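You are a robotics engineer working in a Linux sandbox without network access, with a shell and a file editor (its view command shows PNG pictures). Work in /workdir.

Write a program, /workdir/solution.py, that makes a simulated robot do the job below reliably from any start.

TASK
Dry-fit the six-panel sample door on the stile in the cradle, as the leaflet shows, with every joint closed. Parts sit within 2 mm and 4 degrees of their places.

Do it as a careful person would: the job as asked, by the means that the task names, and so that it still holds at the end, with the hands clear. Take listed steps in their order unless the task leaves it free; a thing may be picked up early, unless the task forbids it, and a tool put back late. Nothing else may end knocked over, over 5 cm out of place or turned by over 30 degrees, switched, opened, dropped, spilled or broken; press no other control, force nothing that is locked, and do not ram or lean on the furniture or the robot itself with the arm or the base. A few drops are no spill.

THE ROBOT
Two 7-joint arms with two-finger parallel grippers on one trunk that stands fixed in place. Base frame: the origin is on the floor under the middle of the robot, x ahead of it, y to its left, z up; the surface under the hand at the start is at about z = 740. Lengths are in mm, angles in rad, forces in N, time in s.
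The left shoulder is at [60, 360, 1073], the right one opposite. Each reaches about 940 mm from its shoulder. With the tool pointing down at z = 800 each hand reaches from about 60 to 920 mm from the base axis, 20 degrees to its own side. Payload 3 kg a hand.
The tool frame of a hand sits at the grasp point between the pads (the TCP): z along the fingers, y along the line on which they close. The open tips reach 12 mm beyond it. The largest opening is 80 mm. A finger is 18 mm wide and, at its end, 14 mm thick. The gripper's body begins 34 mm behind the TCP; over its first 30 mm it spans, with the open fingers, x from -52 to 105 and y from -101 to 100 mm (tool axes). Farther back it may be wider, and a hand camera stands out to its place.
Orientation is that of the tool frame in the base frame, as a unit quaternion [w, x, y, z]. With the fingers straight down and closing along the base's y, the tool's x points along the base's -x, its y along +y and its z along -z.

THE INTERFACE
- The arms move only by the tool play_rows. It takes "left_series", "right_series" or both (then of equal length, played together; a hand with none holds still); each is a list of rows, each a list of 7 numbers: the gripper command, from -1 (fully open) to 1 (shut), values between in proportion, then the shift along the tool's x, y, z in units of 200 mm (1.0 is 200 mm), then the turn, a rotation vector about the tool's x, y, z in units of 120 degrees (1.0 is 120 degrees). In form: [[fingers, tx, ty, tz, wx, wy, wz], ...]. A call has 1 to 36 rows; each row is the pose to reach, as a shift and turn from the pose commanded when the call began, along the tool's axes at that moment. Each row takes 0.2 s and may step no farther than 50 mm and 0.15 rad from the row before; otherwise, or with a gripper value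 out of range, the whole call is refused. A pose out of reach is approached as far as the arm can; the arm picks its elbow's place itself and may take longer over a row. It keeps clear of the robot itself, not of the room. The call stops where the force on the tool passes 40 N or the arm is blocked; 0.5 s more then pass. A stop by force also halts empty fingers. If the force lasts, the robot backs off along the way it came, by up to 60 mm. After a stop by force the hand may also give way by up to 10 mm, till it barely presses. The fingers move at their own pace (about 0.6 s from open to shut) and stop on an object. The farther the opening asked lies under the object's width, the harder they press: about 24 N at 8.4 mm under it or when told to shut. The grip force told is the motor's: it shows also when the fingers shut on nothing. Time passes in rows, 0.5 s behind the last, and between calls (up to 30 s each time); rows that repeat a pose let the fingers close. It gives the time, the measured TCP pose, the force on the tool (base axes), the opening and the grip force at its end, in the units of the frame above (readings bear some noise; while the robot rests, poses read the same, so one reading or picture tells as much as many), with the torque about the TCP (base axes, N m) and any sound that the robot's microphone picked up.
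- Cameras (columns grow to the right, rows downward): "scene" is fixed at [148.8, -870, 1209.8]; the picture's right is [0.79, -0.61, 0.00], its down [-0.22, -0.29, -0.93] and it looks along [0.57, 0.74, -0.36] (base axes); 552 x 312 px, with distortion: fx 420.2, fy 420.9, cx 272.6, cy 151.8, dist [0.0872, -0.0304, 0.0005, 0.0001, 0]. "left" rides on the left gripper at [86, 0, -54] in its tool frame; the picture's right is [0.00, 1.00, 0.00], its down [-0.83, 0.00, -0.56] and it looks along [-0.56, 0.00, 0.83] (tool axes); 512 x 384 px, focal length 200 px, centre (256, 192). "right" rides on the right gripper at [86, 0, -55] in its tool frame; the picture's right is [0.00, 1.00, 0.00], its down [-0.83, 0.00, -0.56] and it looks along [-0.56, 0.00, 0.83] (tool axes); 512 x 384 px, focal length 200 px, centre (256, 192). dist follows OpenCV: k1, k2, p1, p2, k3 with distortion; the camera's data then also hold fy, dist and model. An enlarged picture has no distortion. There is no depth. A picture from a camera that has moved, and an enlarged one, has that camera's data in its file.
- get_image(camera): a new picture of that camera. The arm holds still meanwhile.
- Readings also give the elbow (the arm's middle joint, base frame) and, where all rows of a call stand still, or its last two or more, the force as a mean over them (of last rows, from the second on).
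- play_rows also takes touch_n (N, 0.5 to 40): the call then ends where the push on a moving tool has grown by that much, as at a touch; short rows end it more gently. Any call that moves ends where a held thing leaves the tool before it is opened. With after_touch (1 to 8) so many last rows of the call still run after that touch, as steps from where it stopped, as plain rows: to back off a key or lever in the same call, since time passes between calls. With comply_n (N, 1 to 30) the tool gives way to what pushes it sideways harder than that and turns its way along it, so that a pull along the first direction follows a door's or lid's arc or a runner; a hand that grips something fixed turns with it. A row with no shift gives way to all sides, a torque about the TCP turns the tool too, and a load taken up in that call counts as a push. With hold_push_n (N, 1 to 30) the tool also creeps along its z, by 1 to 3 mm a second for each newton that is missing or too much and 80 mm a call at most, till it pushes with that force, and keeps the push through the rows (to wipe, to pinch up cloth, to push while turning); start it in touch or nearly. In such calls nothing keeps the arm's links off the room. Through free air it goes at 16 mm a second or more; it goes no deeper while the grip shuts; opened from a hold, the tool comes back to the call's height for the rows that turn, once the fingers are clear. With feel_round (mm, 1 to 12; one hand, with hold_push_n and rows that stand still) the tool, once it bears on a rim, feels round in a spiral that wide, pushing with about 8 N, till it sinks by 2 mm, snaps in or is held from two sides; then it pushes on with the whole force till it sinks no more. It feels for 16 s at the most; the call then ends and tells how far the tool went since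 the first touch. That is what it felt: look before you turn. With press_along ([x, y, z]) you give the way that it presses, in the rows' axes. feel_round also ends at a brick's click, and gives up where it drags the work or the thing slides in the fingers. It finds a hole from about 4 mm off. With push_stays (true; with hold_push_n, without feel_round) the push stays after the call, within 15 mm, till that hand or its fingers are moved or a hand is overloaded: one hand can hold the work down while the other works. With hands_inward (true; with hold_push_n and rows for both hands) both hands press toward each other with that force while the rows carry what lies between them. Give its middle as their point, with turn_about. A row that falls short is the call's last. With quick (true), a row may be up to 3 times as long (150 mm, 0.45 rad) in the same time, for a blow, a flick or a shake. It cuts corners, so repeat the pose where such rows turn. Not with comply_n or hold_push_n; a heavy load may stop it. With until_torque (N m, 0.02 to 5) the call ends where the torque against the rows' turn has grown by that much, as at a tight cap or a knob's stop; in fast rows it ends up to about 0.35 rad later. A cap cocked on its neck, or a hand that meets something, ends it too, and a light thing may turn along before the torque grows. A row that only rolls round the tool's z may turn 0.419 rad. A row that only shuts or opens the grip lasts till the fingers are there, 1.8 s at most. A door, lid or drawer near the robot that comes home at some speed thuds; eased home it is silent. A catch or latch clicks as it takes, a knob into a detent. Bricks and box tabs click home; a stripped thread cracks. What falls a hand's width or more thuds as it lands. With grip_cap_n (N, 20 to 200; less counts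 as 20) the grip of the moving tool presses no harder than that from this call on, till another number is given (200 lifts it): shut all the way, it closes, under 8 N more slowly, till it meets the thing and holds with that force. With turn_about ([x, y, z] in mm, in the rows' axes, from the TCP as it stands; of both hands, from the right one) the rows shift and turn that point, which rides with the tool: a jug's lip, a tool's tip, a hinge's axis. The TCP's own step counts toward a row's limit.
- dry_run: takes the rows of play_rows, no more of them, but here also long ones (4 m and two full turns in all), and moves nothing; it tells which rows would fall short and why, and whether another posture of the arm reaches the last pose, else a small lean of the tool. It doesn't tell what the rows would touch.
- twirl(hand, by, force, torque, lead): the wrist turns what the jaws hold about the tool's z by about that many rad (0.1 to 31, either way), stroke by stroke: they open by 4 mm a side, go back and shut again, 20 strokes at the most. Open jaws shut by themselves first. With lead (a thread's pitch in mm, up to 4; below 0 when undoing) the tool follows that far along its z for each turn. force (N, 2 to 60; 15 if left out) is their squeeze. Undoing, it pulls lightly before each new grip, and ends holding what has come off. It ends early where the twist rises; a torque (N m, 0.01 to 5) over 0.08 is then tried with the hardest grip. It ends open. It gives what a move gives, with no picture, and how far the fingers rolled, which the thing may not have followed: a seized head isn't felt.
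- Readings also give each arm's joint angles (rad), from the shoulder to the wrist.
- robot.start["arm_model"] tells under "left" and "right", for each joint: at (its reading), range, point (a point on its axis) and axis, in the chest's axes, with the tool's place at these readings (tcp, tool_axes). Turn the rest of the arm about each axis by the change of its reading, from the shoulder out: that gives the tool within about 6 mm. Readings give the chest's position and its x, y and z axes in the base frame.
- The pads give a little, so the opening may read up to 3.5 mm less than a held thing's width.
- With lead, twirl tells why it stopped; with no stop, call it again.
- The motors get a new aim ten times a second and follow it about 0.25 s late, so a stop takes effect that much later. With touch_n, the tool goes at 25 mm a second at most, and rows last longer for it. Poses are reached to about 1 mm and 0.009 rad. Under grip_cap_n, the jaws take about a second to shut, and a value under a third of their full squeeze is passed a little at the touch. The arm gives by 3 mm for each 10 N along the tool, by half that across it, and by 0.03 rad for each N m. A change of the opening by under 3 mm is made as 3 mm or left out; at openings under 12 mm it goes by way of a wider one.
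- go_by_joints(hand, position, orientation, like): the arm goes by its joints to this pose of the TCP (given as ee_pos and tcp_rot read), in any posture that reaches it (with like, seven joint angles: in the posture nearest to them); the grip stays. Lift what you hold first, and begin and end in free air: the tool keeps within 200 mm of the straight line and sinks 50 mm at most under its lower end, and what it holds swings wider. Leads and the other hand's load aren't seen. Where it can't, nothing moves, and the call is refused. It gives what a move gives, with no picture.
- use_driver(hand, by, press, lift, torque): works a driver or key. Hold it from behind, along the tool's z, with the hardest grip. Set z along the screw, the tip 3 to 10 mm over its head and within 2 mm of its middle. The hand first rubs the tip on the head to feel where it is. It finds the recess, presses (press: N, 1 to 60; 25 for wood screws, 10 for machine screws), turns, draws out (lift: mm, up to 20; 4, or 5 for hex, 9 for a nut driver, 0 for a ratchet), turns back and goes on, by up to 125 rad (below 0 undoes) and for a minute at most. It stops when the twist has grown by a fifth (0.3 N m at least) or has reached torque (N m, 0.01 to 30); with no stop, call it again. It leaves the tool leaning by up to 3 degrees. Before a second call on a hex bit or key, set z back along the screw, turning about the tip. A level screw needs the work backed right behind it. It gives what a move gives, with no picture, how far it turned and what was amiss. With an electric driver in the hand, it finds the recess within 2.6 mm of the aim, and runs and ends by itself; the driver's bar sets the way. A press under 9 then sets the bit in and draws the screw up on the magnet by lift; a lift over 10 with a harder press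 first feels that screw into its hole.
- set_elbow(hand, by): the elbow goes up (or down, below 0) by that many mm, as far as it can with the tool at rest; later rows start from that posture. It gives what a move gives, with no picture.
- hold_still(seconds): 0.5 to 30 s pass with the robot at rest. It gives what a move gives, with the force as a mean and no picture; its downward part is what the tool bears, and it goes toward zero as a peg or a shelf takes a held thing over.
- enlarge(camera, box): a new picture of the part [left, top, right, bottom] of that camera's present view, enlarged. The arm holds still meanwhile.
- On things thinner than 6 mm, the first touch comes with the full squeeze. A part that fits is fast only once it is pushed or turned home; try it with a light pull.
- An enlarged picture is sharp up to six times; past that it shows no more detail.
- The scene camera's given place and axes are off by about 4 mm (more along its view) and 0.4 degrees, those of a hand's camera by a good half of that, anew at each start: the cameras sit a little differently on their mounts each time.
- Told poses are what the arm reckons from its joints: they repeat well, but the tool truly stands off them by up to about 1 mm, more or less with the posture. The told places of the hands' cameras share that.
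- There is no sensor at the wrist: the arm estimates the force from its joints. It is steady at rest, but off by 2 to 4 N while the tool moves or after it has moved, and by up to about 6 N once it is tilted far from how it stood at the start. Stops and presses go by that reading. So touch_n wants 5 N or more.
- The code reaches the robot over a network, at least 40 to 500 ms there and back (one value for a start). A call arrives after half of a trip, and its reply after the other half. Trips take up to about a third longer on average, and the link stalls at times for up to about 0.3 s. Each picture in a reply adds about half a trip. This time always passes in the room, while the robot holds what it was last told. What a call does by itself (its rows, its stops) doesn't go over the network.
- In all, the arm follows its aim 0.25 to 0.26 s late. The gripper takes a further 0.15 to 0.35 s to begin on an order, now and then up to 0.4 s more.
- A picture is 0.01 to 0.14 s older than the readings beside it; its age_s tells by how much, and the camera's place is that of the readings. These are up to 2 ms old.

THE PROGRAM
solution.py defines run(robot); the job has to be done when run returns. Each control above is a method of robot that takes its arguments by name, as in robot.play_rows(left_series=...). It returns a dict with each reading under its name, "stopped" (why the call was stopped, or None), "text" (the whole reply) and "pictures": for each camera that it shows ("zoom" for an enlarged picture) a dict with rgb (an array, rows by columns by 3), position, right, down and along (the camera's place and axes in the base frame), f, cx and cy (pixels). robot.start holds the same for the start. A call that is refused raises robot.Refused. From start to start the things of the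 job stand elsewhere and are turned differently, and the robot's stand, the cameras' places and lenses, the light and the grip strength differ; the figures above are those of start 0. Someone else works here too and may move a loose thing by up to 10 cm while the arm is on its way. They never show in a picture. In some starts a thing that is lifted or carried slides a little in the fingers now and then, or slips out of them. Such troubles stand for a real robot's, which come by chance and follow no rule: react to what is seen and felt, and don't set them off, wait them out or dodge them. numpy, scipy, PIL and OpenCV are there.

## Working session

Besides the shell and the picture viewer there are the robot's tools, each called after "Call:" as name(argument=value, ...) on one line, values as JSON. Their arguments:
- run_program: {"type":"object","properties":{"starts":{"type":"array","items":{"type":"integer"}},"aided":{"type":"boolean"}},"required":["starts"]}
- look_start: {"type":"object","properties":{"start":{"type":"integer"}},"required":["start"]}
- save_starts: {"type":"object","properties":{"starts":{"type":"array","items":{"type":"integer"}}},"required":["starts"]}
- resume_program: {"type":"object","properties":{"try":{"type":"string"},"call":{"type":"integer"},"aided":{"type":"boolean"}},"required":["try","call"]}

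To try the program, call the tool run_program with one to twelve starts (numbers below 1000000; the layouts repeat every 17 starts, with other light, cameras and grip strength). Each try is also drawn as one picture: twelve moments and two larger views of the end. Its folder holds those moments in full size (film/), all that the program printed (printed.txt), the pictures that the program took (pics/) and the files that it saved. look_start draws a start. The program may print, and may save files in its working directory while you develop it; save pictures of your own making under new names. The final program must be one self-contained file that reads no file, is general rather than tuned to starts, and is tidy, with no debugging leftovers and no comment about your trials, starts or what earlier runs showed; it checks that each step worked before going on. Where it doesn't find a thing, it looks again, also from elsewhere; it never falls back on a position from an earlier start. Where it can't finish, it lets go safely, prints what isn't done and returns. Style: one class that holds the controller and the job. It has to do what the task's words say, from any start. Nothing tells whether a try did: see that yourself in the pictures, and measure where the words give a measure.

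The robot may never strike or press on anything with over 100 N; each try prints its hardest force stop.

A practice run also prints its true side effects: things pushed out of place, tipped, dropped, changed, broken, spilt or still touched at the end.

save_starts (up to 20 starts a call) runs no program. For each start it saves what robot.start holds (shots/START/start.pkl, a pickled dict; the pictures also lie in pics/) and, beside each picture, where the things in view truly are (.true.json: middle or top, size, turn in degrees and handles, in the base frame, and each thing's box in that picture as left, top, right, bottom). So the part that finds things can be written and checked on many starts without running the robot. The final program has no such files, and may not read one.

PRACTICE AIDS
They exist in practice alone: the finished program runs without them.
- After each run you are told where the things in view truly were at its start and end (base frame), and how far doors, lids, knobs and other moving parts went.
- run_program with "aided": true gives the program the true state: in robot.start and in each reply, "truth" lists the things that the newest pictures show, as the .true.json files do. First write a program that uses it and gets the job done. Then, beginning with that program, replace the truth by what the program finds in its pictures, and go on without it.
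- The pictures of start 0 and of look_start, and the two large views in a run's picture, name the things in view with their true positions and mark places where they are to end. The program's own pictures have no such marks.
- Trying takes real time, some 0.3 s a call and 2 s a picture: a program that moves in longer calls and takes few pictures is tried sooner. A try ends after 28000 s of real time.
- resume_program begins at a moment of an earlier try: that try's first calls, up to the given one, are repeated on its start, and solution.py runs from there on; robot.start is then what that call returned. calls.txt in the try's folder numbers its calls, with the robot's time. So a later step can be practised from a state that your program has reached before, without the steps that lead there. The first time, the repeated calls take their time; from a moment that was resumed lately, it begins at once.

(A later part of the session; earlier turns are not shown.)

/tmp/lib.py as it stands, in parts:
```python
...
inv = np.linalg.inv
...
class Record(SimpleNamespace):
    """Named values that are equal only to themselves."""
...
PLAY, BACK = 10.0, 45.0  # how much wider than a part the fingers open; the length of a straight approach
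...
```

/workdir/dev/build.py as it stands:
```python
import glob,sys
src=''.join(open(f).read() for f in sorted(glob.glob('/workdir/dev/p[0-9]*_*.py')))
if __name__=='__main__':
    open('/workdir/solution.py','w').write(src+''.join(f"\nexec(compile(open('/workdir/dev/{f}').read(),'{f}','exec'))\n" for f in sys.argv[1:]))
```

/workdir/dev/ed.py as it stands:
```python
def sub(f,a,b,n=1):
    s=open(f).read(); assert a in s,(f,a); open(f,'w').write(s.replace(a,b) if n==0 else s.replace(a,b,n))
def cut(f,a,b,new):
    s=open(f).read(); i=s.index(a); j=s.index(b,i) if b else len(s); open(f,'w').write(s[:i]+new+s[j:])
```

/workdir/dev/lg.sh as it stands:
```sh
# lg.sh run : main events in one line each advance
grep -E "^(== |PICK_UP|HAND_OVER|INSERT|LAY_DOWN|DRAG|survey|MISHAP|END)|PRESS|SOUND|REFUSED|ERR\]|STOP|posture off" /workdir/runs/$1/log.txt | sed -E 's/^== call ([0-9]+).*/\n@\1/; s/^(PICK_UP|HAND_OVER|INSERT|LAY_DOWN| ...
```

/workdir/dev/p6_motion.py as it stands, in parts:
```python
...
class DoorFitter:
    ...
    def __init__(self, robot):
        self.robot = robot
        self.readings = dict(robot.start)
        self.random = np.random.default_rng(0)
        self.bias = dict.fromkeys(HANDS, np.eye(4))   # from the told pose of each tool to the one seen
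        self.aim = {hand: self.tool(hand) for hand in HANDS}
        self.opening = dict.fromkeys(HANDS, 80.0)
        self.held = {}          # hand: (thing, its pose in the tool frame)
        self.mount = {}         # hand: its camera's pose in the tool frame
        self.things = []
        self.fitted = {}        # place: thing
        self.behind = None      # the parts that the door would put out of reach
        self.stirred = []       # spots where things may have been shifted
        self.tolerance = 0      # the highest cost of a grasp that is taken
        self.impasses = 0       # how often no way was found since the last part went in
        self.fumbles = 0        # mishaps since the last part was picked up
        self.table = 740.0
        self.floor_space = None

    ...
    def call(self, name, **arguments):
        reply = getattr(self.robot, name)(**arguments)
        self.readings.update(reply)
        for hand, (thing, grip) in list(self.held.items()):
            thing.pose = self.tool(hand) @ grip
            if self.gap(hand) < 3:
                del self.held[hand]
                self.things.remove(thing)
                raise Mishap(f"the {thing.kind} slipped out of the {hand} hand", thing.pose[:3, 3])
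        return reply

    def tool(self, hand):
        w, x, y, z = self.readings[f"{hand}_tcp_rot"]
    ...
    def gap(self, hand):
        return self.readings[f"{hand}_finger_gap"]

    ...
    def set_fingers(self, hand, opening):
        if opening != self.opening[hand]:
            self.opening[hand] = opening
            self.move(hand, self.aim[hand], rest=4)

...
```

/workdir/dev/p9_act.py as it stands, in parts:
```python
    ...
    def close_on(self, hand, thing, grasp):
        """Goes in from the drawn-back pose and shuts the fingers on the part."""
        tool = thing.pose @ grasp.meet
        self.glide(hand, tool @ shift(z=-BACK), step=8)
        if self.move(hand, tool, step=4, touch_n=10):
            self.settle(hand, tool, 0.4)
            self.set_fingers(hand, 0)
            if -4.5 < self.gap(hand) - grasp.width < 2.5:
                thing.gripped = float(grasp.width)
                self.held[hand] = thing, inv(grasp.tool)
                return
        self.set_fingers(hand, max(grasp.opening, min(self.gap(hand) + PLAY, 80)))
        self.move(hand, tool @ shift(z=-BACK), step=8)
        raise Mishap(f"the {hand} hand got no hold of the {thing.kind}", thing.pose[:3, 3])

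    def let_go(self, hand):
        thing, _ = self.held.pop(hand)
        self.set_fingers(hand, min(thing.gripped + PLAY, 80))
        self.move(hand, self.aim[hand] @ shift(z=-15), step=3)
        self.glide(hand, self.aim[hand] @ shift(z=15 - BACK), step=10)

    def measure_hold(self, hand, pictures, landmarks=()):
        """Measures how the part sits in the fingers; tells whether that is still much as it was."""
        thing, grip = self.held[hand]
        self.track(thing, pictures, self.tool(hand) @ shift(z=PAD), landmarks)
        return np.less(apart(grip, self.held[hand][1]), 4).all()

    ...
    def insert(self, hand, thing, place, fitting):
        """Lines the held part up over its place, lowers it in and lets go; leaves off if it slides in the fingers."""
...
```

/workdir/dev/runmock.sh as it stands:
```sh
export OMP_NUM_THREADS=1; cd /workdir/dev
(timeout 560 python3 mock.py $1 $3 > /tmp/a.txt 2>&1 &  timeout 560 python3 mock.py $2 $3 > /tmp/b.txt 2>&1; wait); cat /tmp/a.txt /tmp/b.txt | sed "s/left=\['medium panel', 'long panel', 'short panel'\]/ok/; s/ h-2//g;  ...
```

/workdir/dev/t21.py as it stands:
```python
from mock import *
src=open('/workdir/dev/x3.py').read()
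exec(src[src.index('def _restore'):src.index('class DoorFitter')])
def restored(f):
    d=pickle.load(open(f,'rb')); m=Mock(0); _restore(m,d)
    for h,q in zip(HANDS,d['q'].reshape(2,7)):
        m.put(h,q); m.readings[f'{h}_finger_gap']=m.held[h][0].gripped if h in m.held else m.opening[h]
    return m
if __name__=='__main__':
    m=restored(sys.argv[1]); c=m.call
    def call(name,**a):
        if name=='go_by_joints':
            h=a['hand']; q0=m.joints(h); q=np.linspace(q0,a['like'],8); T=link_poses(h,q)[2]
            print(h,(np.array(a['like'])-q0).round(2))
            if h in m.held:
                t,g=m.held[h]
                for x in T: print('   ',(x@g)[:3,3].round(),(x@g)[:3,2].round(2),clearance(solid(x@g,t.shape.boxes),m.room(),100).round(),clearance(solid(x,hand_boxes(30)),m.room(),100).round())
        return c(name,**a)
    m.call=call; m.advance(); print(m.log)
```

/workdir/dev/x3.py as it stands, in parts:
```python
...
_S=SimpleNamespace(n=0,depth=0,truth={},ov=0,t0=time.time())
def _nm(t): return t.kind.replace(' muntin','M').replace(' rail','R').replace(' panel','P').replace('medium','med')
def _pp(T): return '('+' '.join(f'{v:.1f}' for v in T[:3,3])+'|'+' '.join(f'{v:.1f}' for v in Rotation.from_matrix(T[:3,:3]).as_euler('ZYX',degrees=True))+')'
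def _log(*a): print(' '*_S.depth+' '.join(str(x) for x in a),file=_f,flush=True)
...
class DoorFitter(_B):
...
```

```bash
cd /workdir/dev; grep -n "gripped" *.py; python3 - <<'E'
import sys; sys.path.insert(0,'/workdir/dev')
from ed import *
sub('p9_act.py','thing.gripped = float(grasp.width)','self.width[hand] = float(grasp.width)')
sub('p9_act.py','''        thing, _ = self.held.pop(hand)
        self.set_fingers(hand, min(thing.gripped + PLAY, 80))
''','''        del self.held[hand]
        for _ in range(2):
            self.set_fingers(hand, min(max(self.opening[hand] + 4, self.width[hand] + PLAY), 80))
            if self.gap(hand) > self.width[hand] + 3:
                break
''')
sub('p8_plan.py','''        thing, grip = self.held[hand]
        return Record(meet=inv(grip), tool=inv(grip), width=thing.gripped, opening=thing.gripped + PLAY, cost=0.0)''','''        tool = inv(self.held[hand][1])
        return Record(meet=tool, tool=tool, width=self.width[hand], opening=self.width[hand] + PLAY, cost=0.0)''')
sub('p6_motion.py','''        self.mount = {} ''','''        self.width = {}         # hand: how wide the thing is where it is held
        self.mount = {} ''')
sub('t21.py','m.held[h][0].gripped','m.width[h]')
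E
cd ..; grep -B3 -A12 "ERR" runs/020_start54/log.txt | cut -c1-200 | head -30; grep -B12 -A25 "touch_n': 9.*STOP" runs/020_start58/log.txt | cut -c1-220; grep -A12 "^INSERT left friezeR" runs/020_start55/log.txt | cut -c1-200 | head -16
```

```text
p8_plan.py:144:        return Record(meet=inv(grip), tool=inv(grip), width=thing.gripped, opening=thing.gripped + PLAY, cost=0.0)
p9_act.py:12:                thing.gripped = float(grasp.width)
p9_act.py:21:        self.set_fingers(hand, min(thing.gripped + PLAY, 80))
t21.py:7:        m.put(h,q); m.readings[f'{h}_finger_gap']=m.held[h][0].gripped if h in m.held else m.opening[h]
xb.py:13:    thing,_=s.held.pop(hand); s.set_fingers(hand,min(thing.gripped+PLAY,80)); _snap(s,'b')
 see stile (580.2 -169.5 755.8|-91.1 -1.0 179.1) [true [581.0, -170.0, 756.0] y-91.0 t180] d 2.3/1.0 cam 2.9 sh0.88 ov105 0s
 CLOSE_ON left stile
  #1795 play_rows left {'touch_n': 10} F [-0.3, -0.3, 1.3] [ 581.5 -138.   766.4] 
 see stile (579.4 -169.5 828.8|-91.4 -2.7 178.9) [true [581.0, -170.0, 826.0] y-91.0 t180 ERR] d 3.0/2.3 cam 2.3 sh0.73 ov106 0s
== call 1807 t=2380 real=2404 fitted=14
INSERT left stile ax1 at[-29.  -0.  -6.] z[-0.  -0.2 -1. ] c0.6 rel0
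 see stile (820.4 101.6 978.7|-89.9 1.7 -179.5) [true [821.0, 101.0, 977.0] y-89.0 t177] d 2.2/1.9 cam 0.5 sh0.77 ov107 0s
 see stile (822.0 100.0 948.0|-89.3 0.8 -179.3) [true [821.0, 99.0, 949.0] y-90.0 t179] d 2.0/1.0 cam 0.4 1.9 0.4 sh0.92 ov108,109,110 1s
 see stile (821.3 100.5 950.3|-90.2 -0.0 -179.9) [true [820.0, 99.0, 951.0] y-90.0 t179] d 0.7/0.3 cam 0.2 1.8 0.3 sh0.91 ov111,112,113 1s
 #1878 play_rows left {'touch_n': 9} F [-0.9, 1.1, 4.5] [820.1 129.5 938. ] 
 LET_GO left gap21.8 grip20 F[-0.9, 1.1, 4.5]
 SEAT_HOME stile from 0.0
  see stile (819.9 100.1 925.8|-90.0 0.0 -178.8) [true [820.0, 99.0, 926.0] y-90.0 t180] d 0.9/1.2 cam 1.7 2.0 sh0.93 ov114,115 0s
END real 2506 cpu 111 MB 434
== call 1837 t=1990 real=2103 fitted=13
HAND_OVER right medP ax1 at[-13.  -0. -11.] z[0. 0. 1.] c0.6
 see medP (647.4 -58.1 883.7|-22.6 -56.2 117.4) [true [647.0, -58.0, 883.0] y157.0 t105] d 1.4/0.7 cam 0.5 0.7 sh0.94 ov96,97 0s
 CLOSE_ON left medP
  #1857 play_rows left {'touch_n': 10} F [0.3, 0.7, 0.5] [640.6 -41.7 876.6] 
 LET_GO right gap13.2 grip43 F[-0.1, 1.7, -1.1]
== call 1870 t=2025 real=2133 fitted=13
INSERT left medP ax1 at[-13.  -0. -11.] z[ 0.  0. -1.] c0.5 rel0
 see medP (821.7 202.7 967.0|-90.2 -0.0 -179.9) [true [821.0, 203.0, 967.0] y90.0 t180] d 1.3/0.5 cam 0.3 1.2 sh0.92 ov98,99 0s
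 see medP (820.5 202.1 964.5|-89.7 0.1 179.6) [true [820.0, 203.0, 964.0] y90.0 t180] d 1.0/0.2 cam 0.4 1.1 sh0.92 ov100,101 0s
 #1921 play_rows left {'touch_n': 9} F [-0.2, -0.7, 0.3] [820.4 215.  957.9] 
 see medP (821.1 203.6 943.6|-90.0 -0.3 179.9) [true [820.0, 204.0, 943.0] y90.0 t180] d 0.9/0.2 cam 0.4 1.1 sh0.88 ov102,103 1s
 #1941 play_rows left {'touch_n': 9} F [0.3, -0.5, 1.0] [818.6 214.8 953.8] STOP stopped in row 1 (left hand): the force on the tool changed by as much as was asked; the commanded pose now li
 see medP (821.3 203.1 964.6|-89.5 0.8 179.8) [true [820.0, 203.0, 965.0] y90.0 t179] d 1.4/0.8 cam 1.2 1.9 sh0.91 ov104,105 0s
 see medP (820.1 202.2 965.3|-89.9 0.0 179.8) [true [819.0, 202.0, 965.0] y90.0 t180] d 1.4/0.3 cam 1.1 1.1 sh0.91 ov106,107 0s
 #1977 play_rows left {'touch_n': 9} F [0.6, -0.7, 1.2] [820.5 215.9 958.3] 
 see medP (820.4 203.1 944.6|-89.8 -0.2 -179.8) [true [819.0, 203.0, 945.0] y90.0 t179] d 1.3/0.4 cam 0.8 1.4 sh0.90 ov108,109 1s
 #1997 play_rows left {'touch_n': 9} F [-0.5, -0.3, 4.9] [820.6 214.7 896.8] 
 LET_GO left gap13.2 grip43 F[-0.5, -0.3, 4.9]
 SEAT_HOME medP from -0.0
  see medP (820.6 202.8 883.6|-89.9 0.2 -0.1) [true [820.0, 203.0, 884.0] y90.0 t180] d 0.5/0.2 cam 0.6 sh0.93 ov110 0s
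== call 2017 t=2163 real=2248 fitted=14
PICK_UP right stile ax1 at[120.   0.  -8.] z[ 0.1  0.5 -0.9] c3.6 lean0
 see stile (704.9 86.5 757.5|-96.3 -0.1 -178.8) [true [704.0, 86.0, 756.0] y-96.0 t180] d 0.7/0.7 cam 1.3 sh1.00 ov111 0s
 CLOSE_ON right stile
  #2032 play_rows right {'touch_n': 10} F [-2.1, 1.8, -1.0] [691.5 -34.3 768.2] 
== call 2042 t=2193 real=2266 fitted=14
INSERT right stile ax1 at[120.  -0.  -8.] z[-0.   0.5 -0.9] c2.0 rel0
 see stile (821.0 100.9 948.9|-89.8 -0.6 -179.6) [true [820.0, 101.0, 949.0] y-90.0 t179] d 1.7/0.6 cam 1.5 1.6 0.4 sh0.95 ov112,113,114 0s
 see stile (821.2 99.8 950.9|-90.3 0.1 -179.5) [true [821.0, 100.0, 951.0] y-90.0 t180] d 0.6/0.2 cam 0.5 1.0 0.6 sh0.97 ov115,116,117 1s
 #2114 play_rows right {'touch_n': 9} F [0.2, 1.5, 0.9] [820.3 -22.8 937.5] 
 LET_GO right gap21.6 grip43 F[0.2, 1.5, 0.9]
 SEAT_HOME stile from -0.1
  see stile (820.5 99.3 926.0|-89.6 0.1 -179.6) [true [819.0, 100.0, 926.0] y-90.0 t180] d 0.5/0.5 cam 1.0 0.9 sh0.99 ov118,119 0s
END real 2349 cpu 135 MB 424
INSERT left friezeR ax0 at[-0. -4. 52.] z[ 1.  -0.   0.3] c1.9 rel0
 see friezeR (819.7 41.8 870.9|-90.0 0.6 -0.3) [true [819.0, 42.0, 869.0] y-90.0 t179] d 0.9/0.4 cam 0.5 sh1.00 ov23 0s
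== call 492 t=515 real=734 fitted=3
HAND_OVER left friezeR ax0 at[ 0.  0. -0.] z[ 0.  -0.9  0.5] c0.9
 see friezeR (652.5 61.7 913.6|4.6 4.7 174.7) [true [652.0, 62.0, 914.0] y4.0 t7] d 1.5/0.5 cam 0.6 0.8 sh0.94 ov24,25 0s
 CLOSE_ON right friezeR
  #518 play_rows right {'touch_n': 10} F [0.9, -2.6, 1.2] [652.5  59.4 915.6] 
 LET_GO left gap29.4 grip37 F[0.2, 1.6, 2.5]
== call 534 t=561 real=820 fitted=3
INSERT right friezeR ax0 at[ 0.  0. -0.] z[ 0.9 -0.  -0.5] c0.9 rel0
 see friezeR (820.1 40.9 868.3|-89.5 0.4 -179.5) [true [819.0, 42.0, 870.0] y-90.0 t1] d 1.4/0.5 cam 1.9 1.8 sh0.98 ov26,27 0s
 see friezeR (819.9 42.7 870.1|-90.0 -0.4 179.5) [true [819.0, 44.0, 872.0] y-91.0 t1] d 1.8/0.2 cam 1.9 1.9 sh0.97 ov28,29 0s
 #585 play_rows right {'touch_n': 9} F [-1.5, -2.5, 5.7] [817.7  41.9 846.6] 
```

```bash
cd /workdir; cat > dev/xd.py <<'E'
# practice only: opens the fingers now and then to exercise the recovery
_call=DoorFitter.call
_rng=np.random.default_rng(int(os.getcwd().split('start')[-1])); _S.drops=0
def call(s,name,**a):
    r=_call(s,name,**a)
    h='left' if 'left_series' in a else 'right' if 'right_series' in a else a.get('hand')
    if name in('go_by_joints','play_rows') and list(s.held)==[h] and _S.drops<5 and _rng.random()<(.035 if name=='go_by_joints' else .02):
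        _S.drops+=1; t=s.held[h][0]; _log('SOUND injected drop',_nm(t),_pp(t.pose))
        s.robot.play_rows(**{f'{h}_series':[[1-min(s.gap(h)+8,80)/40,0,0,0,0,0,0]]*6}); _S.n+=1
        r=_call(s,'play_rows',**{f'{h}_series':[[1,0,0,0,0,0,0]]*5})
    return r
DoorFitter.call=call
E
python3 dev/build.py x3.py xd.py; cd dev; STOPAT=6 bash runmock.sh 1 4
```

```text
L1 15s legs125 left=['long panel', 'short panel'] | stile l1c8 lean18 aside[702 110 ] | stile l1c1 in1 | topR l0c1 in0 | friezeR l0c1 in0 | lockR l0c1 in0 | bottomR l1c1 pass pass in1 | medP r1c1 pass in1 h72
L4 29s legs124 left=['medium panel', 'short panel'] | lockR l0c2 aside[569 138 ] | topR l0c1 in0 | stile l1c5 lean18 aside[698 170 ] | lockR l0c1 in0 | friezeR l0c2 pass in0  | bottomR l0c1 pass pass in1 | longP l1c1 in1 h72
```

Call:
run_program(starts=[60,61,62,65,67], aided=true)

```text
start 60: the program ran to its end; ended at 7791 s after 7483 calls; force stops 0; side effects: none; picture: runs/023_start60/film.png
truly, at the start (base frame, mm): door stile middle [751.0, -14.0, 756.0], turned -91.0 degrees; bottom door rail middle [930.0, 357.0, 751.0], turned -151.0 degrees; lock door rail middle [559.0, 348.0, 751.0], turned -14.0 degrees; frieze door rail middle [552.0, 228.0, 751.0], turned 146.0 degrees; top door rail middle [711.0, 493.0, 751.0], turned -115.0 degrees; medium raised panel middle [743.0, -349.0, 779.0], turned -81.0 degrees; medium raised panel middle [762.0, -468.0, 779.0], turned -81.0 degrees; medium muntin middle [669.0, -169.0, 753.0], turned -170.0 degrees; long raised panel middle [672.0, -376.0, 779.0], turned -81.0 degrees; long raised panel middle [834.0, -442.0, 779.0], turned -81.0 degrees; long muntin middle [632.0, 40.0, 753.0], turned 25.0 degrees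; short raised panel middle [690.0, -494.0, 779.0], turned -81.0 degrees; short raised panel middle [815.0, -323.0, 779.0], turned -81.0 degrees; short muntin middle [615.0, -92.0, 753.0], turned -53.0 degrees; door stile middle [878.0, -55.0, 756.0], turned -89.0 degrees; rail holder middle [680.0, 345.0, 754.0], turned -90.0 degrees
truly, at the end (base frame, mm): door stile middle [561.0, -283.0, 756.0], turned -91.0 degrees; bottom door rail middle [820.0, 172.0, 847.0], turned -90.0 degrees; lock door rail middle [820.0, 41.0, 847.0], turned 91.0 degrees; frieze door rail middle [820.0, -108.0, 847.0], turned 90.0 degrees; top door rail middle [820.0, -183.0, 847.0], turned -90.0 degrees; medium raised panel middle [743.0, -349.0, 779.0], turned -81.0 degrees; medium raised panel middle [820.0, 103.0, 809.0], turned 90.0 degrees; medium muntin middle [669.0, -169.0, 753.0], turned -170.0 degrees; long raised panel middle [820.0, -38.0, 809.0], turned 90.0 degrees; long raised panel middle [834.0, -442.0, 779.0], turned -81.0 degrees; long muntin middle [632.0, 40.0, 753.0], turned 25.0 degrees; short raised panel middle [821.0, -145.0, 809.0], turned -90.0 degrees; short raised panel middle [821.0, -145.0, 870.0], turned -90.0 degrees; short muntin middle [821.0, -145.0, 907.0], turned -90.0 degrees; door stile middle [820.0, 0.0, 768.0], turned -90.0 degrees
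Trouble: the bottom rail slipped out of the left hand.
Trouble: the stile slipped out of the left hand.
Trouble: the bottom rail slipped out of the left hand.
Trouble: the short panel slipped out of the right hand.
Trouble: the short muntin is not in its place.
Trouble: the short muntin is not in its place.
Trouble: the short muntin is not in its place.
Trouble: the short muntin is not in its place.
Trouble: the short muntin is not in its place.
Trouble: the short muntin is not in its place.
Trouble: the short muntin is not in its place.
Trouble: the short muntin is not in its place.
Trouble: the short muntin is not in its place.
Not fitted: medium muntin, long muntin, short muntin, medium panel, long panel, short panel, stile.

start 61: the program ran to its end; ended at 9603 s after 8663 calls; force stops 0; side effects: none; picture: runs/023_start61/film.png
truly, at the start (base frame, mm): door stile middle [734.0, 118.0, 756.0], turned -88.0 degrees; bottom door rail middle [561.0, 208.0, 751.0], turned 149.0 degrees; lock door rail middle [642.0, 678.0, 751.0], turned -24.0 degrees; frieze door rail middle [860.0, 513.0, 751.0], turned -145.0 degrees; top door rail middle [565.0, 343.0, 751.0], turned -84.0 degrees; medium raised panel middle [649.0, -177.0, 779.0], turned -91.0 degrees; medium raised panel middle [647.0, -297.0, 779.0], turned -91.0 degrees; medium muntin middle [617.0, 16.0, 753.0], turned 80.0 degrees; long raised panel middle [574.0, -191.0, 779.0], turned -91.0 degrees; long raised panel middle [722.0, -283.0, 779.0], turned -91.0 degrees; long muntin middle [649.0, 183.0, 753.0], turned 79.0 degrees; short raised panel middle [572.0, -311.0, 779.0], turned -91.0 degrees; short raised panel middle [724.0, -163.0, 779.0], turned -91.0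 degrees; short muntin middle [905.0, 185.0, 753.0], turned 157.0 degrees; door stile middle [820.0, 150.0, 768.0], turned -90.0 degrees; panel holder middle [648.0, -237.0, 754.0], turned -91.0 degrees
truly, at the end (base frame, mm): door stile middle [557.0, 206.0, 756.0], turned -89.0 degrees; bottom door rail middle [820.0, 322.0, 847.0], turned -90.0 degrees; lock door rail middle [820.0, 192.0, 847.0], turned 90.0 degrees; frieze door rail middle [820.0, 43.0, 847.0], turned 90.0 degrees; top door rail middle [820.0, -34.0, 847.0], turned -90.0 degrees; medium raised panel middle [820.0, 253.0, 809.0], turned -90.0 degrees; medium raised panel middle [647.0, -297.0, 779.0], turned -91.0 degrees; medium muntin middle [820.0, 254.0, 846.0], turned 90.0 degrees; long raised panel middle [820.0, 115.0, 809.0], turned 90.0 degrees; long raised panel middle [820.0, 114.0, 870.0], turned -90.0 degrees; long muntin middle [820.0, 114.0, 907.0], turned -90.0 degrees; short raised panel middle [820.0, 4.0, 809.0], turned 90.0 degrees; short raised panel middle [724.0, -163.0, 779.0], turned -91.0 degrees; short muntin middle [560.0, 551.0, 753.0], turned 101.0 degrees; door stile middle [820.0, 150.0, 768.0], turned -90.0 degrees; rail holder middle [680.0, 495.0, 754.0], turned -90.0 degrees
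Trouble: the bottom rail slipped out of the left hand.
Trouble: the long panel slipped out of the left hand.
Trouble: the long muntin is not in its place.
Trouble: the long muntin is not in its place.
Trouble: the long muntin is not in its place.
Trouble: the long muntin is not in its place.
Trouble: the long muntin is not in its place.
Trouble: the long muntin is not in its place.
Trouble: the long muntin is not in its place.
Trouble: the long muntin is not in its place.
Trouble: the long muntin is not in its place.
Trouble: the long muntin is not in its place.
Trouble: the long muntin is not in its place.
Not fitted: long muntin, short muntin, medium panel, long panel, short panel, stile.

start 62: the program ran to its end; ended at 488 s after 389 calls; force stops 1, the hardest at 40 N; side effects: sd rail frieze is still touched; picture: runs/023_start62/film.png
truly, at the start (base frame, mm): door stile middle [696.0, 47.0, 756.0], turned -92.0 degrees; bottom door rail middle [916.0, 314.0, 751.0], turned 3.0 degrees; lock door rail middle [729.0, 291.0, 751.0], turned -83.0 degrees; frieze door rail middle [803.0, 386.0, 751.0], turned -162.0 degrees; top door rail middle [686.0, 593.0, 755.0], turned -5.0 degrees; medium raised panel middle [739.0, -258.0, 779.0], turned -76.0 degrees; medium raised panel middle [767.0, -375.0, 779.0], turned -76.0 degrees; medium muntin middle [584.0, 197.0, 753.0], turned -24.0 degrees; long raised panel middle [669.0, -291.0, 779.0], turned -76.0 degrees; long raised panel middle [836.0, -342.0, 779.0], turned -76.0 degrees; long muntin middle [562.0, 332.0, 753.0], turned 91.0 degrees; short raised panel middle [698.0, -407.0, 779.0], turned -76.0 degrees; short raised panel middle [808.0, -226.0, 779.0], turned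 -76.0 degrees; short muntin middle [762.0, -44.0, 753.0], turned -122.0 degrees; door stile middle [820.0, 50.0, 768.0], turned -90.0 degrees; panel holder middle [753.0, -317.0, 754.0], turned -76.0 degrees
truly, at the end (base frame, mm): door stile middle [696.0, 47.0, 756.0], turned -92.0 degrees; bottom door rail middle [837.0, 492.0, 751.0], turned 6.0 degrees; lock door rail middle [729.0, 291.0, 751.0], turned -83.0 degrees; frieze door rail middle [817.0, -58.0, 847.0], turned 90.0 degrees; top door rail middle [686.0, 593.0, 755.0], turned -5.0 degrees; medium raised panel middle [739.0, -258.0, 779.0], turned -76.0 degrees; medium raised panel middle [767.0, -375.0, 779.0], turned -76.0 degrees; medium muntin middle [584.0, 197.0, 753.0], turned -24.0 degrees; long raised panel middle [669.0, -291.0, 779.0], turned -76.0 degrees; long raised panel middle [836.0, -342.0, 779.0], turned -76.0 degrees; long muntin middle [562.0, 332.0, 753.0], turned 91.0 degrees; short raised panel middle [698.0, -407.0, 779.0], turned -76.0 degrees; short raised panel middle [808.0, -226.0, 779.0], turned -76.0 degrees; short muntin middle [598.0, -113.0, 753.0], turned -117.0 degrees; door stile middle [820.0, 50.0, 768.0], turned -90.0 degrees; panel holder middle [753.0, -317.0, 754.0], turned -76.0 degrees
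Trouble: the left hand met something.
Trouble: the left hand fell short.
Trouble: the left hand fell short.
Trouble: no room to lay the frieze rail down.
Trouble: no room to lay the frieze rail down.
Trouble: no room to lay the frieze rail down.
Trouble: no room to lay the frieze rail down.
Trouble: no room to lay the frieze rail down.
Trouble: no room to lay the frieze rail down.
Trouble: no room to lay the frieze rail down.
Trouble: no room to lay the frieze rail down.
Trouble: no room to lay the frieze rail down.
Trouble: no room to lay the frieze rail down.
Trouble: no room to lay the frieze rail down.
Trouble: no room to lay the frieze rail down.
Not fitted: bottom rail, lock rail, frieze rail, top rail, medium panel, long panel, short panel, medium muntin, long muntin, short muntin, medium panel, long panel, short panel, stile.

start 65: the program ran to its end; ended at 10075 s after 8518 calls; force stops 0; side effects: none; picture: runs/023_start65/film.png
truly, at the start (base frame, mm): door stile middle [693.0, 230.0, 756.0], turned -90.0 degrees; bottom door rail middle [614.0, 662.0, 751.0], turned 97.0 degrees; lock door rail middle [780.0, 479.0, 757.0], turned -3.0 degrees; frieze door rail middle [559.0, 518.0, 751.0], turned -6.0 degrees; top door rail middle [754.0, 261.0, 751.0], turned -4.0 degrees; medium raised panel middle [681.0, -126.0, 779.0], turned -69.0 degrees; medium raised panel middle [724.0, -237.0, 779.0], turned -69.0 degrees; medium muntin middle [618.0, 174.0, 753.0], turned -76.0 degrees; long raised panel middle [616.0, -167.0, 779.0], turned -69.0 degrees; long raised panel middle [789.0, -196.0, 779.0], turned -69.0 degrees; long muntin middle [583.0, 349.0, 753.0], turned -87.0 degrees; short raised panel middle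 [660.0, -279.0, 779.0], turned -69.0 degrees; short raised panel middle [745.0, -84.0, 779.0], turned -69.0 degrees; short muntin middle [548.0, 170.0, 753.0], turned 133.0 degrees; door stile middle [820.0, 200.0, 768.0], turned -90.0 degrees; panel holder middle [702.0, -182.0, 754.0], turned -69.0 degrees
truly, at the end (base frame, mm): door stile middle [693.0, 230.0, 756.0], turned -90.0 degrees; bottom door rail middle [820.0, 370.0, 847.0], turned -90.0 degrees; lock door rail middle [820.0, 240.0, 847.0], turned 90.0 degrees; frieze door rail middle [820.0, 91.0, 847.0], turned 90.0 degrees; top door rail middle [820.0, 15.0, 847.0], turned -90.0 degrees; medium raised panel middle [820.0, 303.0, 809.0], turned -89.0 degrees; medium raised panel middle [724.0, -237.0, 779.0], turned -69.0 degrees; medium muntin middle [618.0, 174.0, 753.0], turned -76.0 degrees; long raised panel middle [820.0, 162.0, 809.0], turned -90.0 degrees; long raised panel middle [820.0, 161.0, 870.0], turned 90.0 degrees; long muntin middle [820.0, 162.0, 907.0], turned -90.0 degrees; short raised panel middle [820.0, 54.0, 809.0], turned 89.0 degrees; short raised panel middle [745.0, -84.0, 779.0], turned -69.0 degrees; short muntin middle [548.0, 170.0, 753.0], turned 133.0 degrees; door stile middle [820.0, 200.0, 768.0], turned -90.0 degrees; rail holder middle [680.0, 545.0, 754.0], turned -90.0 degrees
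Trouble: the bottom rail slipped out of the left hand.
Trouble: the long panel slipped out of the left hand.
Trouble: the long muntin is not in its place.
Trouble: the long muntin is not in its place.
Trouble: the long muntin is not in its place.
Trouble: the long muntin is not in its place.
Trouble: the long muntin is not in its place.
Trouble: the long muntin is not in its place.
Trouble: the long muntin is not in its place.
Trouble: the long muntin is not in its place.
Trouble: the long muntin is not in its place.
Trouble: the long muntin is not in its place.
Trouble: the long muntin is not in its place.
Not fitted: medium muntin, long muntin, short muntin, medium panel, long panel, short panel, stile.

start 67: the program ran to its end; ended at 1215 s after 901 calls; force stops 4, the hardest at 51 N; side effects: sd rail lock is still touched; picture: runs/023_start67/film.png
truly, at the start (base frame, mm): door stile middle [716.0, 200.0, 756.0], turned -90.0 degrees; bottom door rail middle [615.0, 207.0, 751.0], turned -118.0 degrees; lock door rail middle [777.0, 644.0, 751.0], turned 179.0 degrees; frieze door rail middle [539.0, 411.0, 751.0], turned 74.0 degrees; top door rail middle [805.0, 465.0, 751.0], turned -53.0 degrees; medium raised panel middle [665.0, -95.0, 779.0], turned -90.0 degrees; medium raised panel middle [665.0, -215.0, 779.0], turned -90.0 degrees; medium muntin middle [645.0, 31.0, 753.0], turned 89.0 degrees; long raised panel middle [590.0, -110.0, 779.0], turned -90.0 degrees; long raised panel middle [740.0, -200.0, 779.0], turned -90.0 degrees; long muntin middle [604.0, 346.0, 753.0], turned 20.0 degrees; short raised panel middle [590.0, -230.0, 779.0], turned -90.0 degrees; short raised panel middle [740.0, -80.0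, 779.0], turned -90.0 degrees; short muntin middle [663.0, 246.0, 753.0], turned -2.0 degrees; door stile middle [896.0, 218.0, 766.0], turned -134.0 degrees; panel holder middle [665.0, -155.0, 754.0], turned -90.0 degrees
truly, at the end (base frame, mm): door stile middle [544.0, -67.0, 756.0], turned 91.0 degrees; bottom door rail middle [615.0, 207.0, 751.0], turned -118.0 degrees; lock door rail middle [842.0, 240.0, 851.0], turned 90.0 degrees; frieze door rail middle [826.0, 92.0, 847.0], turned -90.0 degrees; top door rail middle [826.0, 16.0, 847.0], turned -90.0 degrees; medium raised panel middle [665.0, -95.0, 779.0], turned -90.0 degrees; medium raised panel middle [665.0, -215.0, 779.0], turned -90.0 degrees; medium muntin middle [645.0, 31.0, 753.0], turned 89.0 degrees; long raised panel middle [590.0, -110.0, 779.0], turned -90.0 degrees; long raised panel middle [740.0, -200.0, 779.0], turned -90.0 degrees; long muntin middle [603.0, 347.0, 753.0], turned 21.0 degrees; short raised panel middle [590.0, -230.0, 779.0], turned -90.0 degrees; short raised panel middle [740.0, -80.0, 779.0], turned -90.0 degrees; short muntin middle [663.0, 246.0, 753.0], turned -2.0 degrees; door stile middle [820.0, 199.0, 769.0], turned -90.0 degrees; rail holder middle [680.0, 545.0, 754.0], turned -90.0 degrees
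Trouble: the stile slipped out of the left hand.
Trouble: the top rail slipped out of the left hand.
Trouble: the lock rail slipped out of the left hand.
Trouble: the left arm was stopped on its way.
Trouble: the left arm was stopped on its way.
Trouble: the left arm was stopped on its way.
Trouble: no room to lay the lock rail down.
Trouble: no room to lay the lock rail down.
Trouble: no room to lay the lock rail down.
Trouble: no room to lay the lock rail down.
Trouble: no room to lay the lock rail down.
Trouble: no room to lay the lock rail down.
Trouble: no room to lay the lock rail down.
Trouble: no room to lay the lock rail down.
Trouble: no room to lay the lock rail down.
Not fitted: bottom rail, lock rail, medium panel, long panel, short panel, medium muntin, long muntin, short muntin, medium panel, long panel, short panel, stile.
```

```bash
cd /workdir; for s in 60 61 62 65 67; do echo "--- $s"; bash dev/lg.sh 023_start$s; done
```

```text
--- 60
 @0 survey | @125 pk r stile lay r stile stop8 | @273 DRAG l bottomR stop5 | @289 survey pk l bottomR lay l bottomR SOUND injected drop bottomR (618.5 145.2 875.8|-100.5 0.1 -90.0) MISHAP the bottom rail slipped out of the left hand | @369 survey DRAG l stile stop5 | @464 survey pk l stile | @546 in l stile SOUND injected drop stile (819.8 -0.4 791.3|-90.1 0.1 0.2) MISHAP the stile slipped out of the left hand | @614 survey | @702 pk l friezeR | @728 in l friezeR | @809 survey pk l lockR | @890 in l lockR SOUND injected drop lockR (820.6 41.3 871.1|89.8 0.0 179.9) stop9 ERR lockR ov41 | @940 in l lockR | @950 in l lockR | @1012 pk l bottomR | @1036 in l bottomR SOUND injected drop bottomR (693.5 233.9 940.9|-66.8 24.8 -67.3) MISHAP the bottom rail slipped out of the left hand | @1040 survey pk l bottomR | @1133 in l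 bottomR | @1177 pk l topR | @1205 ho l topR | @1242 in r topR | @1309 pk r shortP | @1337 in r shortP SOUND injected drop shortP (818.8 -145.7 994.0|89.9 0.1 0.1) MISHAP the short panel slipped out of the right hand | @1341 survey pk r shortP | @1823 in r shortP | @1911 pk r medP | @1938 ho r medP | @1975 in l medP | @2031 pk r longP | @2057 ho r longP | @2092 in l longP | @2162 pk r shortM | @2189 in r shortM PRESS shortM [-0.01 61.23] stop15 PRESS shortM [ 0.03 61.13] stop15 PRESS shortM [-0.25 62.27] PRESS shortM [-0.  61.6] stop15 PRESS shortM [ 0.04 61.28] stop15 PRESS shortM [-0.27 62.25] MISHAP the short muntin is not in its place | @2357 survey posture off [-0.3  -0.    0.31  0.   -0.02  0.    0.01] PRESS shortM [ 0.04 61.61] stop15 PRESS shortM [ 0.04 61.42] stop15 PRESS shortM [-0.28 62.31] PRESS shortM [ 0.27 61.92] stop15 PRESS shortM [ 0.05 60.94] stop15 posture off [ 0.04  0.   -0.11 -0.04 -0.38 -0.    0.38] PRESS shortM [ 0.26 61.96] stop15 MISHAP the short muntin is not in its place | @2913 survey ERR shortM ov105 PRESS shortM [ 0.07 61.47] stop15 PRESS shortM [ 0.02 60.74] stop15 PRESS shortM [ 0.23 61.58] stop15 PRESS shortM [ 0.03 60.16] stop15 PRESS shortM [ 0.05 61.16] stop15 PRESS shortM [-0.2 62.1] stop15 MISHAP the short muntin is not in its place | @3483 survey pk r shortM | @3966 in r shortM PRESS shortM [ 0.07 61.53] stop15 PRESS shortM [ 0.01 61.33] stop15 PRESS shortM [-0.06 61.79] stop15 PRESS shortM [-0.06 61.66] stop15 PRESS shortM [-0.   60.93] stop15 PRESS shortM [-0.09 62.01] stop15 MISHAP the short muntin is not in its place | @4149 survey pk r shortM | @4624 in r shortM PRESS shortM [-0.02 61.54] stop15 PRESS shortM [ 0.11 61.37] stop15 PRESS shortM [ 0.09 61.68] stop15 PRESS shortM [ 0.05 61.29] stop15 PRESS shortM [ 0.01 61.26] stop15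 PRESS shortM [-0.2  62.13] stop15 MISHAP the short muntin is not in its place | @4816 survey pk r shortM | @5285 in r shortM PRESS shortM [ 0.03 61.45] stop15 PRESS shortM [ 0.04 59.95] stop15 PRESS shortM [-0.04 61.34] stop15 PRESS shortM [-0.02 61.53] stop15 PRESS shortM [-0.03 61.3 ] stop15 PRESS shortM [-0.23 62.11] MISHAP the short muntin is not in its place | @5480 survey pk r shortM | @5948 in r shortM PRESS shortM [-0.06 61.83] stop15 PRESS shortM [ 0.03 61.26] stop15 PRESS shortM [-0.08 61.83] stop15 PRESS shortM [-0.07 61.85] stop15 PRESS shortM [ 0.05 61.37] stop15 PRESS shortM [-0.07 62.08] stop15 MISHAP the short muntin is not in its place | @6140 survey pk r shortM | @6614 in r shortM PRESS shortM [ 0.16 61.47] stop15 PRESS shortM [-0.01 61.15] stop15 PRESS shortM [ 0.13 61.59] stop15 PRESS shortM [ 0.05 61.26] stop15 PRESS shortM [-0.02 59.8 ] stop15 PRESS shortM [ 0.06 60.43] stop15 MISHAP the short muntin is not in its place | @6804 survey pk r shortM | @7284 in r shortM PRESS shortM [-0.02 61.38] stop15 PRESS shortM [-0.   60.04] stop15 PRESS shortM [ 0.01 61.78] stop15 PRESS shortM [ 0.02 60.52] stop15 PRESS shortM [-0.01 59.89] stop15 PRESS shortM [-0.24 62.36] MISHAP the short muntin is not in its place END real 6542 cpu 1500 MB 682 
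--- 61
 @0 survey | @142 pk l stile lay l stile stop8 | @266 pk l shortM lay l shortM stop8 | @302 pk l topR | @322 in l topR SOUND injected drop topR (818.5 -35.1 869.8|-90.2 0.0 0.0) ERR topR ov16 | @354 in l topR ERR topR ov24 | @419 pk l friezeR | @446 in l friezeR ERR friezeR ov26 | @495 pk l lockR | @518 in l lockR | @572 pk l bottomR | @597 in l bottomR SOUND injected drop bottomR (754.8 357.9 887.6|-151.0 32.9 -43.2) MISHAP the bottom rail slipped out of the left hand | @601 survey pk l stile lay l stile stop8 | @716 survey DRAG l bottomR stop5 | @785 survey pk l bottomR | @870 ho l bottomR | @907 ho r bottomR | @942 in l bottomR SOUND injected drop bottomR (818.8 320.0 875.8|-90.0 -0.1 -179.8) ERR bottomR ov44 | @977 in l bottomR SOUND injected drop bottomR (818.8 320.3 875.3|-90.0 0.1 -179.9) ERR bottomR ov48 | @1013 in l bottomR ERR bottomR ov54 | @1070 pk l medP | @1095 in l medP | @1167 pk l longP | @1191 in l longP SOUND injected drop longP (819.0 112.0 942.0|-90.3 0.1 0.2) MISHAP the long panel slipped out of the left hand | @1260 survey pk r longP | @1747 ho r longP | @1784 in l longP ERR longP ov72 | @1841 pk r shortP | @1868 ho r shortP | @1902 in l shortP | @1972 pk l medM | @2000 in l medM | @2084 pk l longM | @2104 in l longM stop9 PRESS longM [ 0.03 61.07] stop15 PRESS longM [ 0.08 61.46] stop15 PRESS longM [ 0.04 61.13] stop15 ERR longM ov99 PRESS longM [ 0.08 62.12] stop15 PRESS longM [ 0.08 61.36] stop15 PRESS longM [ 0.02 60.95] stop15 MISHAP the long muntin is not in its place | @2280 survey PRESS longM [ 0.09 60.33] stop15 ERR longM ov103 PRESS longM [ 0.03 59.87] stop15 PRESS longM [ 0.06 61.44] stop15 PRESS longM [ 0.04 60.82] stop15 ERR longM ov106 PRESS longM [ 0. 60.] stop15 ERR longM ov107 PRESS longM [ 0.06 60.16] stop15 MISHAP the long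 muntin is not in its place | @2862 survey PRESS longM [ 0.   60.53] stop15 PRESS longM [-0.34 60.84] stop15 ERR longM ov110 PRESS longM [-0.01 59.69] stop15 ERR longM ov111 PRESS longM [ 0.04 59.86] stop15 PRESS longM [ 0.1  60.46] stop15 PRESS longM [ 0.04 61.02] stop15 MISHAP the long muntin is not in its place | @3427 survey pk l longM | @3909 in l longM PRESS longM [ 0.07 61.55] stop15 PRESS longM [ 0.09 61.43] stop15 PRESS longM [ 0.   60.72] stop15 PRESS longM [-0.08 61.31] stop15 PRESS longM [ 0.09 61.51] stop15 PRESS longM [ 0.03 61.08] stop15 MISHAP the long muntin is not in its place | @4078 survey pk l longM | @4547 in l longM PRESS longM [ 0.02 61.08] stop15 PRESS longM [ 0.1  61.35] stop15 PRESS longM [-0.31 61.69] stop15 PRESS longM [-0.03 61.18] stop15 PRESS longM [-0. 61.] stop15 PRESS longM [ 0.04 61.11] stop15 MISHAP the long muntin is not in its place | @4734 survey pk l longM | @5206 in l longM PRESS longM [ 0.1  61.69] stop15 PRESS longM [ 0.06 61.35] stop15 PRESS longM [-0.04 61.18] stop15 PRESS longM [ 0.02 61.23] stop15 PRESS longM [ 0.07 61.42] stop15 PRESS longM [-0.   60.89] stop15 MISHAP the long muntin is not in its place | @5393 survey pk l longM | @5867 in l longM PRESS longM [ 0.09 61.45] stop15 PRESS longM [ 0.12 61.52] stop15 PRESS longM [-0.04 60.81] stop15 PRESS longM [-0.02 61.45] stop15 PRESS longM [-0.02 60.91] stop15 PRESS longM [-0.06 60.87] stop15 MISHAP the long muntin is not in its place | @6057 survey pk l longM | @6537 in l longM PRESS longM [ 0.26 61.62] stop15 PRESS longM [-0.1  59.88] stop15 PRESS longM [-0.08 59.92] stop15 PRESS longM [-0.05 59.89] stop15 PRESS longM [-0.23 61.49] stop15 ERR longM ov174 PRESS longM [-0.08 60.8 ] stop15 MISHAP the long muntin is not in its place | @6705 survey pk l longM | @7182 in l longM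 PRESS longM [-0.02 60.75] stop15 PRESS longM [ 0.09 61.59] stop15 PRESS longM [-0.06 60.95] stop15 PRESS longM [-0.03 61.21] stop15 PRESS longM [-0.09 61.66] stop15 PRESS longM [-0.05 60.64] stop15 MISHAP the long muntin is not in its place | @7353 survey pk l longM | @7828 in l longM PRESS longM [ 0.   61.66] stop15 PRESS longM [-0.07 59.91] stop15 PRESS longM [-0.2  61.48] stop15 PRESS longM [-0.07 61.38] stop15 PRESS longM [ 0.15 61.36] stop15 PRESS longM [-0.04 60.7 ] stop15 MISHAP the long muntin is not in its place | @8009 survey pk l longM | @8480 in l longM stop9 PRESS longM [ 0.1 61.1] stop15 PRESS longM [-0.06 60.14] stop15 PRESS longM [-0.07 61.52] stop15 PRESS longM [-0.02 61.62] stop15 PRESS longM [ 0.03 61.22] stop15 PRESS longM [ 0.04 61.24] stop15 MISHAP the long muntin is not in its place END real 7600 cpu 1523 MB 731 
--- 62
 @0 survey | @147 pk r shortM lay r shortM stop8 | @251 DRAG l bottomR stop5 | @270 survey pk l friezeR | @341 in l friezeR SOUND injected drop friezeR (821.2 -57.5 901.0|90.2 -0.1 180.0) ERR friezeR ov15 ERR friezeR ov16 | @354 in l friezeR ERR friezeR ov17 #364 play_rows left {} F [0.3, -1.3, 1.7] [812.7 -58.7 867. ] STOP stopped in row 5 (left hand): the MISHAP the left hand met something | @364 in l friezeR ERR friezeR ov18 MISHAP the left hand fell short | @373 in l friezeR ERR friezeR ov19 | @380 in l friezeR ERR friezeR ov20 MISHAP the left hand fell short | @389 lay l friezeR MISHAP no room to lay the frieze rail down | @389 lay l friezeR MISHAP no room to lay the frieze rail down | @389 lay l friezeR MISHAP no room to lay the frieze rail down | @389 lay l friezeR MISHAP no room to lay the frieze rail down | @389 lay l friezeR MISHAP no room to lay the frieze rail down | @389 lay l friezeR MISHAP no room to lay the frieze rail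 down | @389 lay l friezeR MISHAP no room to lay the frieze rail down | @389 lay l friezeR MISHAP no room to lay the frieze rail down | @389 lay l friezeR MISHAP no room to lay the frieze rail down | @389 lay l friezeR MISHAP no room to lay the frieze rail down lay l friezeR MISHAP no room to lay the frieze rail down lay l friezeR MISHAP no room to lay the frieze rail down END real 451 cpu 60 MB 449 
--- 65
 @0 survey | @142 DRAG l topR stop5 | @228 survey pk l topR | @306 ho l topR | @342 in r topR SOUND injected drop topR (819.7 16.3 876.9|-89.9 0.1 -0.1) ERR topR ov15 | @378 in r topR | @408 in r topR | @455 pk l friezeR | @482 in l friezeR | @534 pk l bottomR | @562 in l bottomR SOUND injected drop bottomR (819.6 371.5 871.2|-89.9 -0.0 0.0) SOUND injected drop bottomR (819.5 371.5 871.1|-89.9 0.1 0.0) SOUND injected drop bottomR (820.2 371.3 890.7|-90.6 -0.2 -0.4) MISHAP the bottom rail slipped out of the left hand | @600 survey ERR bottomR ov29 | @950 pk l lockR | @971 in l lockR | @1013 pk l medP | @1037 in l medP | @1111 pk l longP | @1134 in l longP SOUND injected drop longP (819.6 163.9 964.7|90.3 -0.1 0.1) MISHAP the long panel slipped out of the left hand | @1167 survey pk r longP | @1646 ho r longP | @1683 in l longP stop9 | @1770 pk r shortP | @1796 ho r shortP | @1831 in l shortP | @1897 pk l longM | @1925 in l longM stop9 PRESS longM [ 0.04 61.2 ] stop15 PRESS longM [ 0.08 61.55] stop15 PRESS longM [ 0.05 61.17] stop15 PRESS longM [ 0.03 61.19] stop15 PRESS longM [ 0.04 61.56] stop15 PRESS longM [ 0.04 61.03] stop15 MISHAP the long muntin is not in its place | @2102 survey PRESS longM [-0.01 61.47] stop15 PRESS longM [ 0.15 61.69] stop15 PRESS longM [ 0.04 61.13] stop15 PRESS longM [ 0.02 61.04] stop15 PRESS longM [ 0.08 61.72] stop15 PRESS longM [ 0.17 61.4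 ] stop15 MISHAP the long muntin is not in its place | @2679 survey PRESS longM [ 0.06 61.15] stop15 PRESS longM [ 0.09 61.58] stop15 PRESS longM [-0.01 60.87] stop15 PRESS longM [ 0.14 61.85] stop15 PRESS longM [ 0.03 62.03] stop15 PRESS longM [ 0.18 61.51] stop15 MISHAP the long muntin is not in its place | @3243 survey pk l longM | @3714 in l longM stop9 PRESS longM [ 0.05 61.62] stop15 PRESS longM [-0.01 61.52] stop15 PRESS longM [ 0.05 61.11] stop15 PRESS longM [ 0.02 61.27] stop15 PRESS longM [ 0.18 61.93] stop15 PRESS longM [ 0.03 61.12] stop15 MISHAP the long muntin is not in its place | @3887 survey pk l longM | @4364 in l longM stop9 PRESS longM [ 0.01 60.99] stop15 PRESS longM [ 0.12 61.48] stop15 PRESS longM [-0.26 61.91] stop15 PRESS longM [ 0.2  61.57] stop15 PRESS longM [ 0.07 61.4 ] stop15 PRESS longM [ 0.05 60.99] stop15 MISHAP the long muntin is not in its place | @4560 survey pk l longM | @5033 in l longM stop9 PRESS longM [ 0.01 61.48] stop15 PRESS longM [ 0.13 61.58] stop15 PRESS longM [ 0.05 61.08] stop15 PRESS longM [ 0.03 61.06] stop15 PRESS longM [ 0.08 61.85] stop15 PRESS longM [-0.   60.69] stop15 MISHAP the long muntin is not in its place | @5225 survey pk l longM | @5715 in l longM stop9 PRESS longM [ 0.04 60.9 ] stop15 PRESS longM [ 0.12 61.41] stop15 PRESS longM [ 0.05 61.03] stop15 PRESS longM [ 0.05 61.03] stop15 ERR longM ov130 PRESS longM [ 0.1  61.28] stop15 PRESS longM [ 0.08 61.13] stop15 MISHAP the long muntin is not in its place | @5889 survey pk l longM | @6356 in l longM stop9 PRESS longM [ 0.05 61.09] stop15 PRESS longM [ 0.04 61.81] stop15 PRESS longM [ 0.04 60.94] stop15 PRESS longM [ 0.21 61.37] stop15 PRESS longM [ 0.11 61.29] stop15 PRESS longM [ 0.04 61.9 ] stop15 MISHAP the long muntin is not in its place | @6525 survey pk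 l longM | @7011 in l longM stop9 PRESS longM [ 0.02 60.87] stop15 PRESS longM [ 0.15 61.59] stop15 PRESS longM [ 0.11 61.17] stop15 PRESS longM [ 0.05 60.91] stop15 PRESS longM [-0.   61.32] stop15 PRESS longM [ 0.05 60.95] stop15 MISHAP the long muntin is not in its place | @7188 survey pk l longM | @7665 in l longM stop9 PRESS longM [ 0.06 61.11] stop15 PRESS longM [ 0.12 61.62] stop15 PRESS longM [ 0.06 60.96] stop15 PRESS longM [ 0.11 61.36] stop15 PRESS longM [ 0.13 61.69] stop15 PRESS longM [ 0.03 60.9 ] stop15 MISHAP the long muntin is not in its place | @7851 survey pk l longM | @8328 in l longM stop9 PRESS longM [ 0.08 61.18] stop15 PRESS longM [ 0.08 61.52] stop15 PRESS longM [ 0.07 61.15] stop15 PRESS longM [ 0.05 61.89] stop15 PRESS longM [ 0.09 61.36] stop15 PRESS longM [-0.01 61.37] stop15 MISHAP the long muntin is not in its place END real 7657 cpu 1535 MB 641 
--- 67
 @0 survey | @127 pk l stile lay l stile stop8 | @256 pk l stile SOUND injected drop stile (895.1 217.9 834.4|-134.8 -2.4 -2.8) MISHAP the stile slipped out of the left hand | @277 survey pk l stile | @374 ho l stile | @413 ho r stile | @447 in l stile stop9 PRESS stile [ 0.7  18.53] stop15 | @548 pk l friezeR | @571 in l friezeR | @614 pk l topR | @641 in l topR SOUND injected drop topR (787.5 220.0 960.7|-61.1 11.6 155.2) MISHAP the top rail slipped out of the left hand | @646 survey pk l topR | @741 in l topR | @784 pk l lockR SOUND injected drop lockR (779.5 642.5 772.1|-1.2 0.2 -90.1) MISHAP the lock rail slipped out of the left hand | @806 survey pk l lockR | @881 in l lockR SOUND injected drop lockR (844.7 334.1 897.1|107.9 -0.5 176.7) ERR lockR ov40 ERR lockR ov41 | @895 in l lockR #896 go_by_joints left {} F [-7.5, 8.7, 9.2] [865.6 245.8 910. ] STOP stopped (left hand): the force MISHAP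 the left arm was stopped on its way | @896 in l lockR #897 go_by_joints left {} F [-4.7, 9.3, 4.5] [867.8 244.9 910.1] STOP stopped (left hand): the force SOUND injected drop lockR (881.1 242.7 881.5|91.0 5.5 142.7) #900 go_by_joints left {} F [-17.5, 7.6, 9.7] [877.1 239.1 905.6] STOP stopped (left hand): the forc MISHAP the left arm was stopped on its way | @900 in l lockR #901 go_by_joints left {} F [-19.9, 10.0, 9.6] [880.9 242.5 903.2] STOP stopped (left hand): the for posture off [ 0.1  -0.07 -0.1   0.08 -0.35 -0.07  0.3 ] MISHAP the left arm was stopped on its way | @901 lay l lockR MISHAP no room to lay the lock rail down | @901 lay l lockR MISHAP no room to lay the lock rail down | @901 lay l lockR MISHAP no room to lay the lock rail down | @901 lay l lockR MISHAP no room to lay the lock rail down | @901 lay l lockR MISHAP no room to lay the lock rail down | @901 lay l lockR MISHAP no room to lay the lock rail down | @901 lay l lockR MISHAP no room to lay the lock rail down lay l lockR MISHAP no room to lay the lock rail down lay l lockR MISHAP no room to lay the lock rail down END real 987 cpu 108 MB 487 
```

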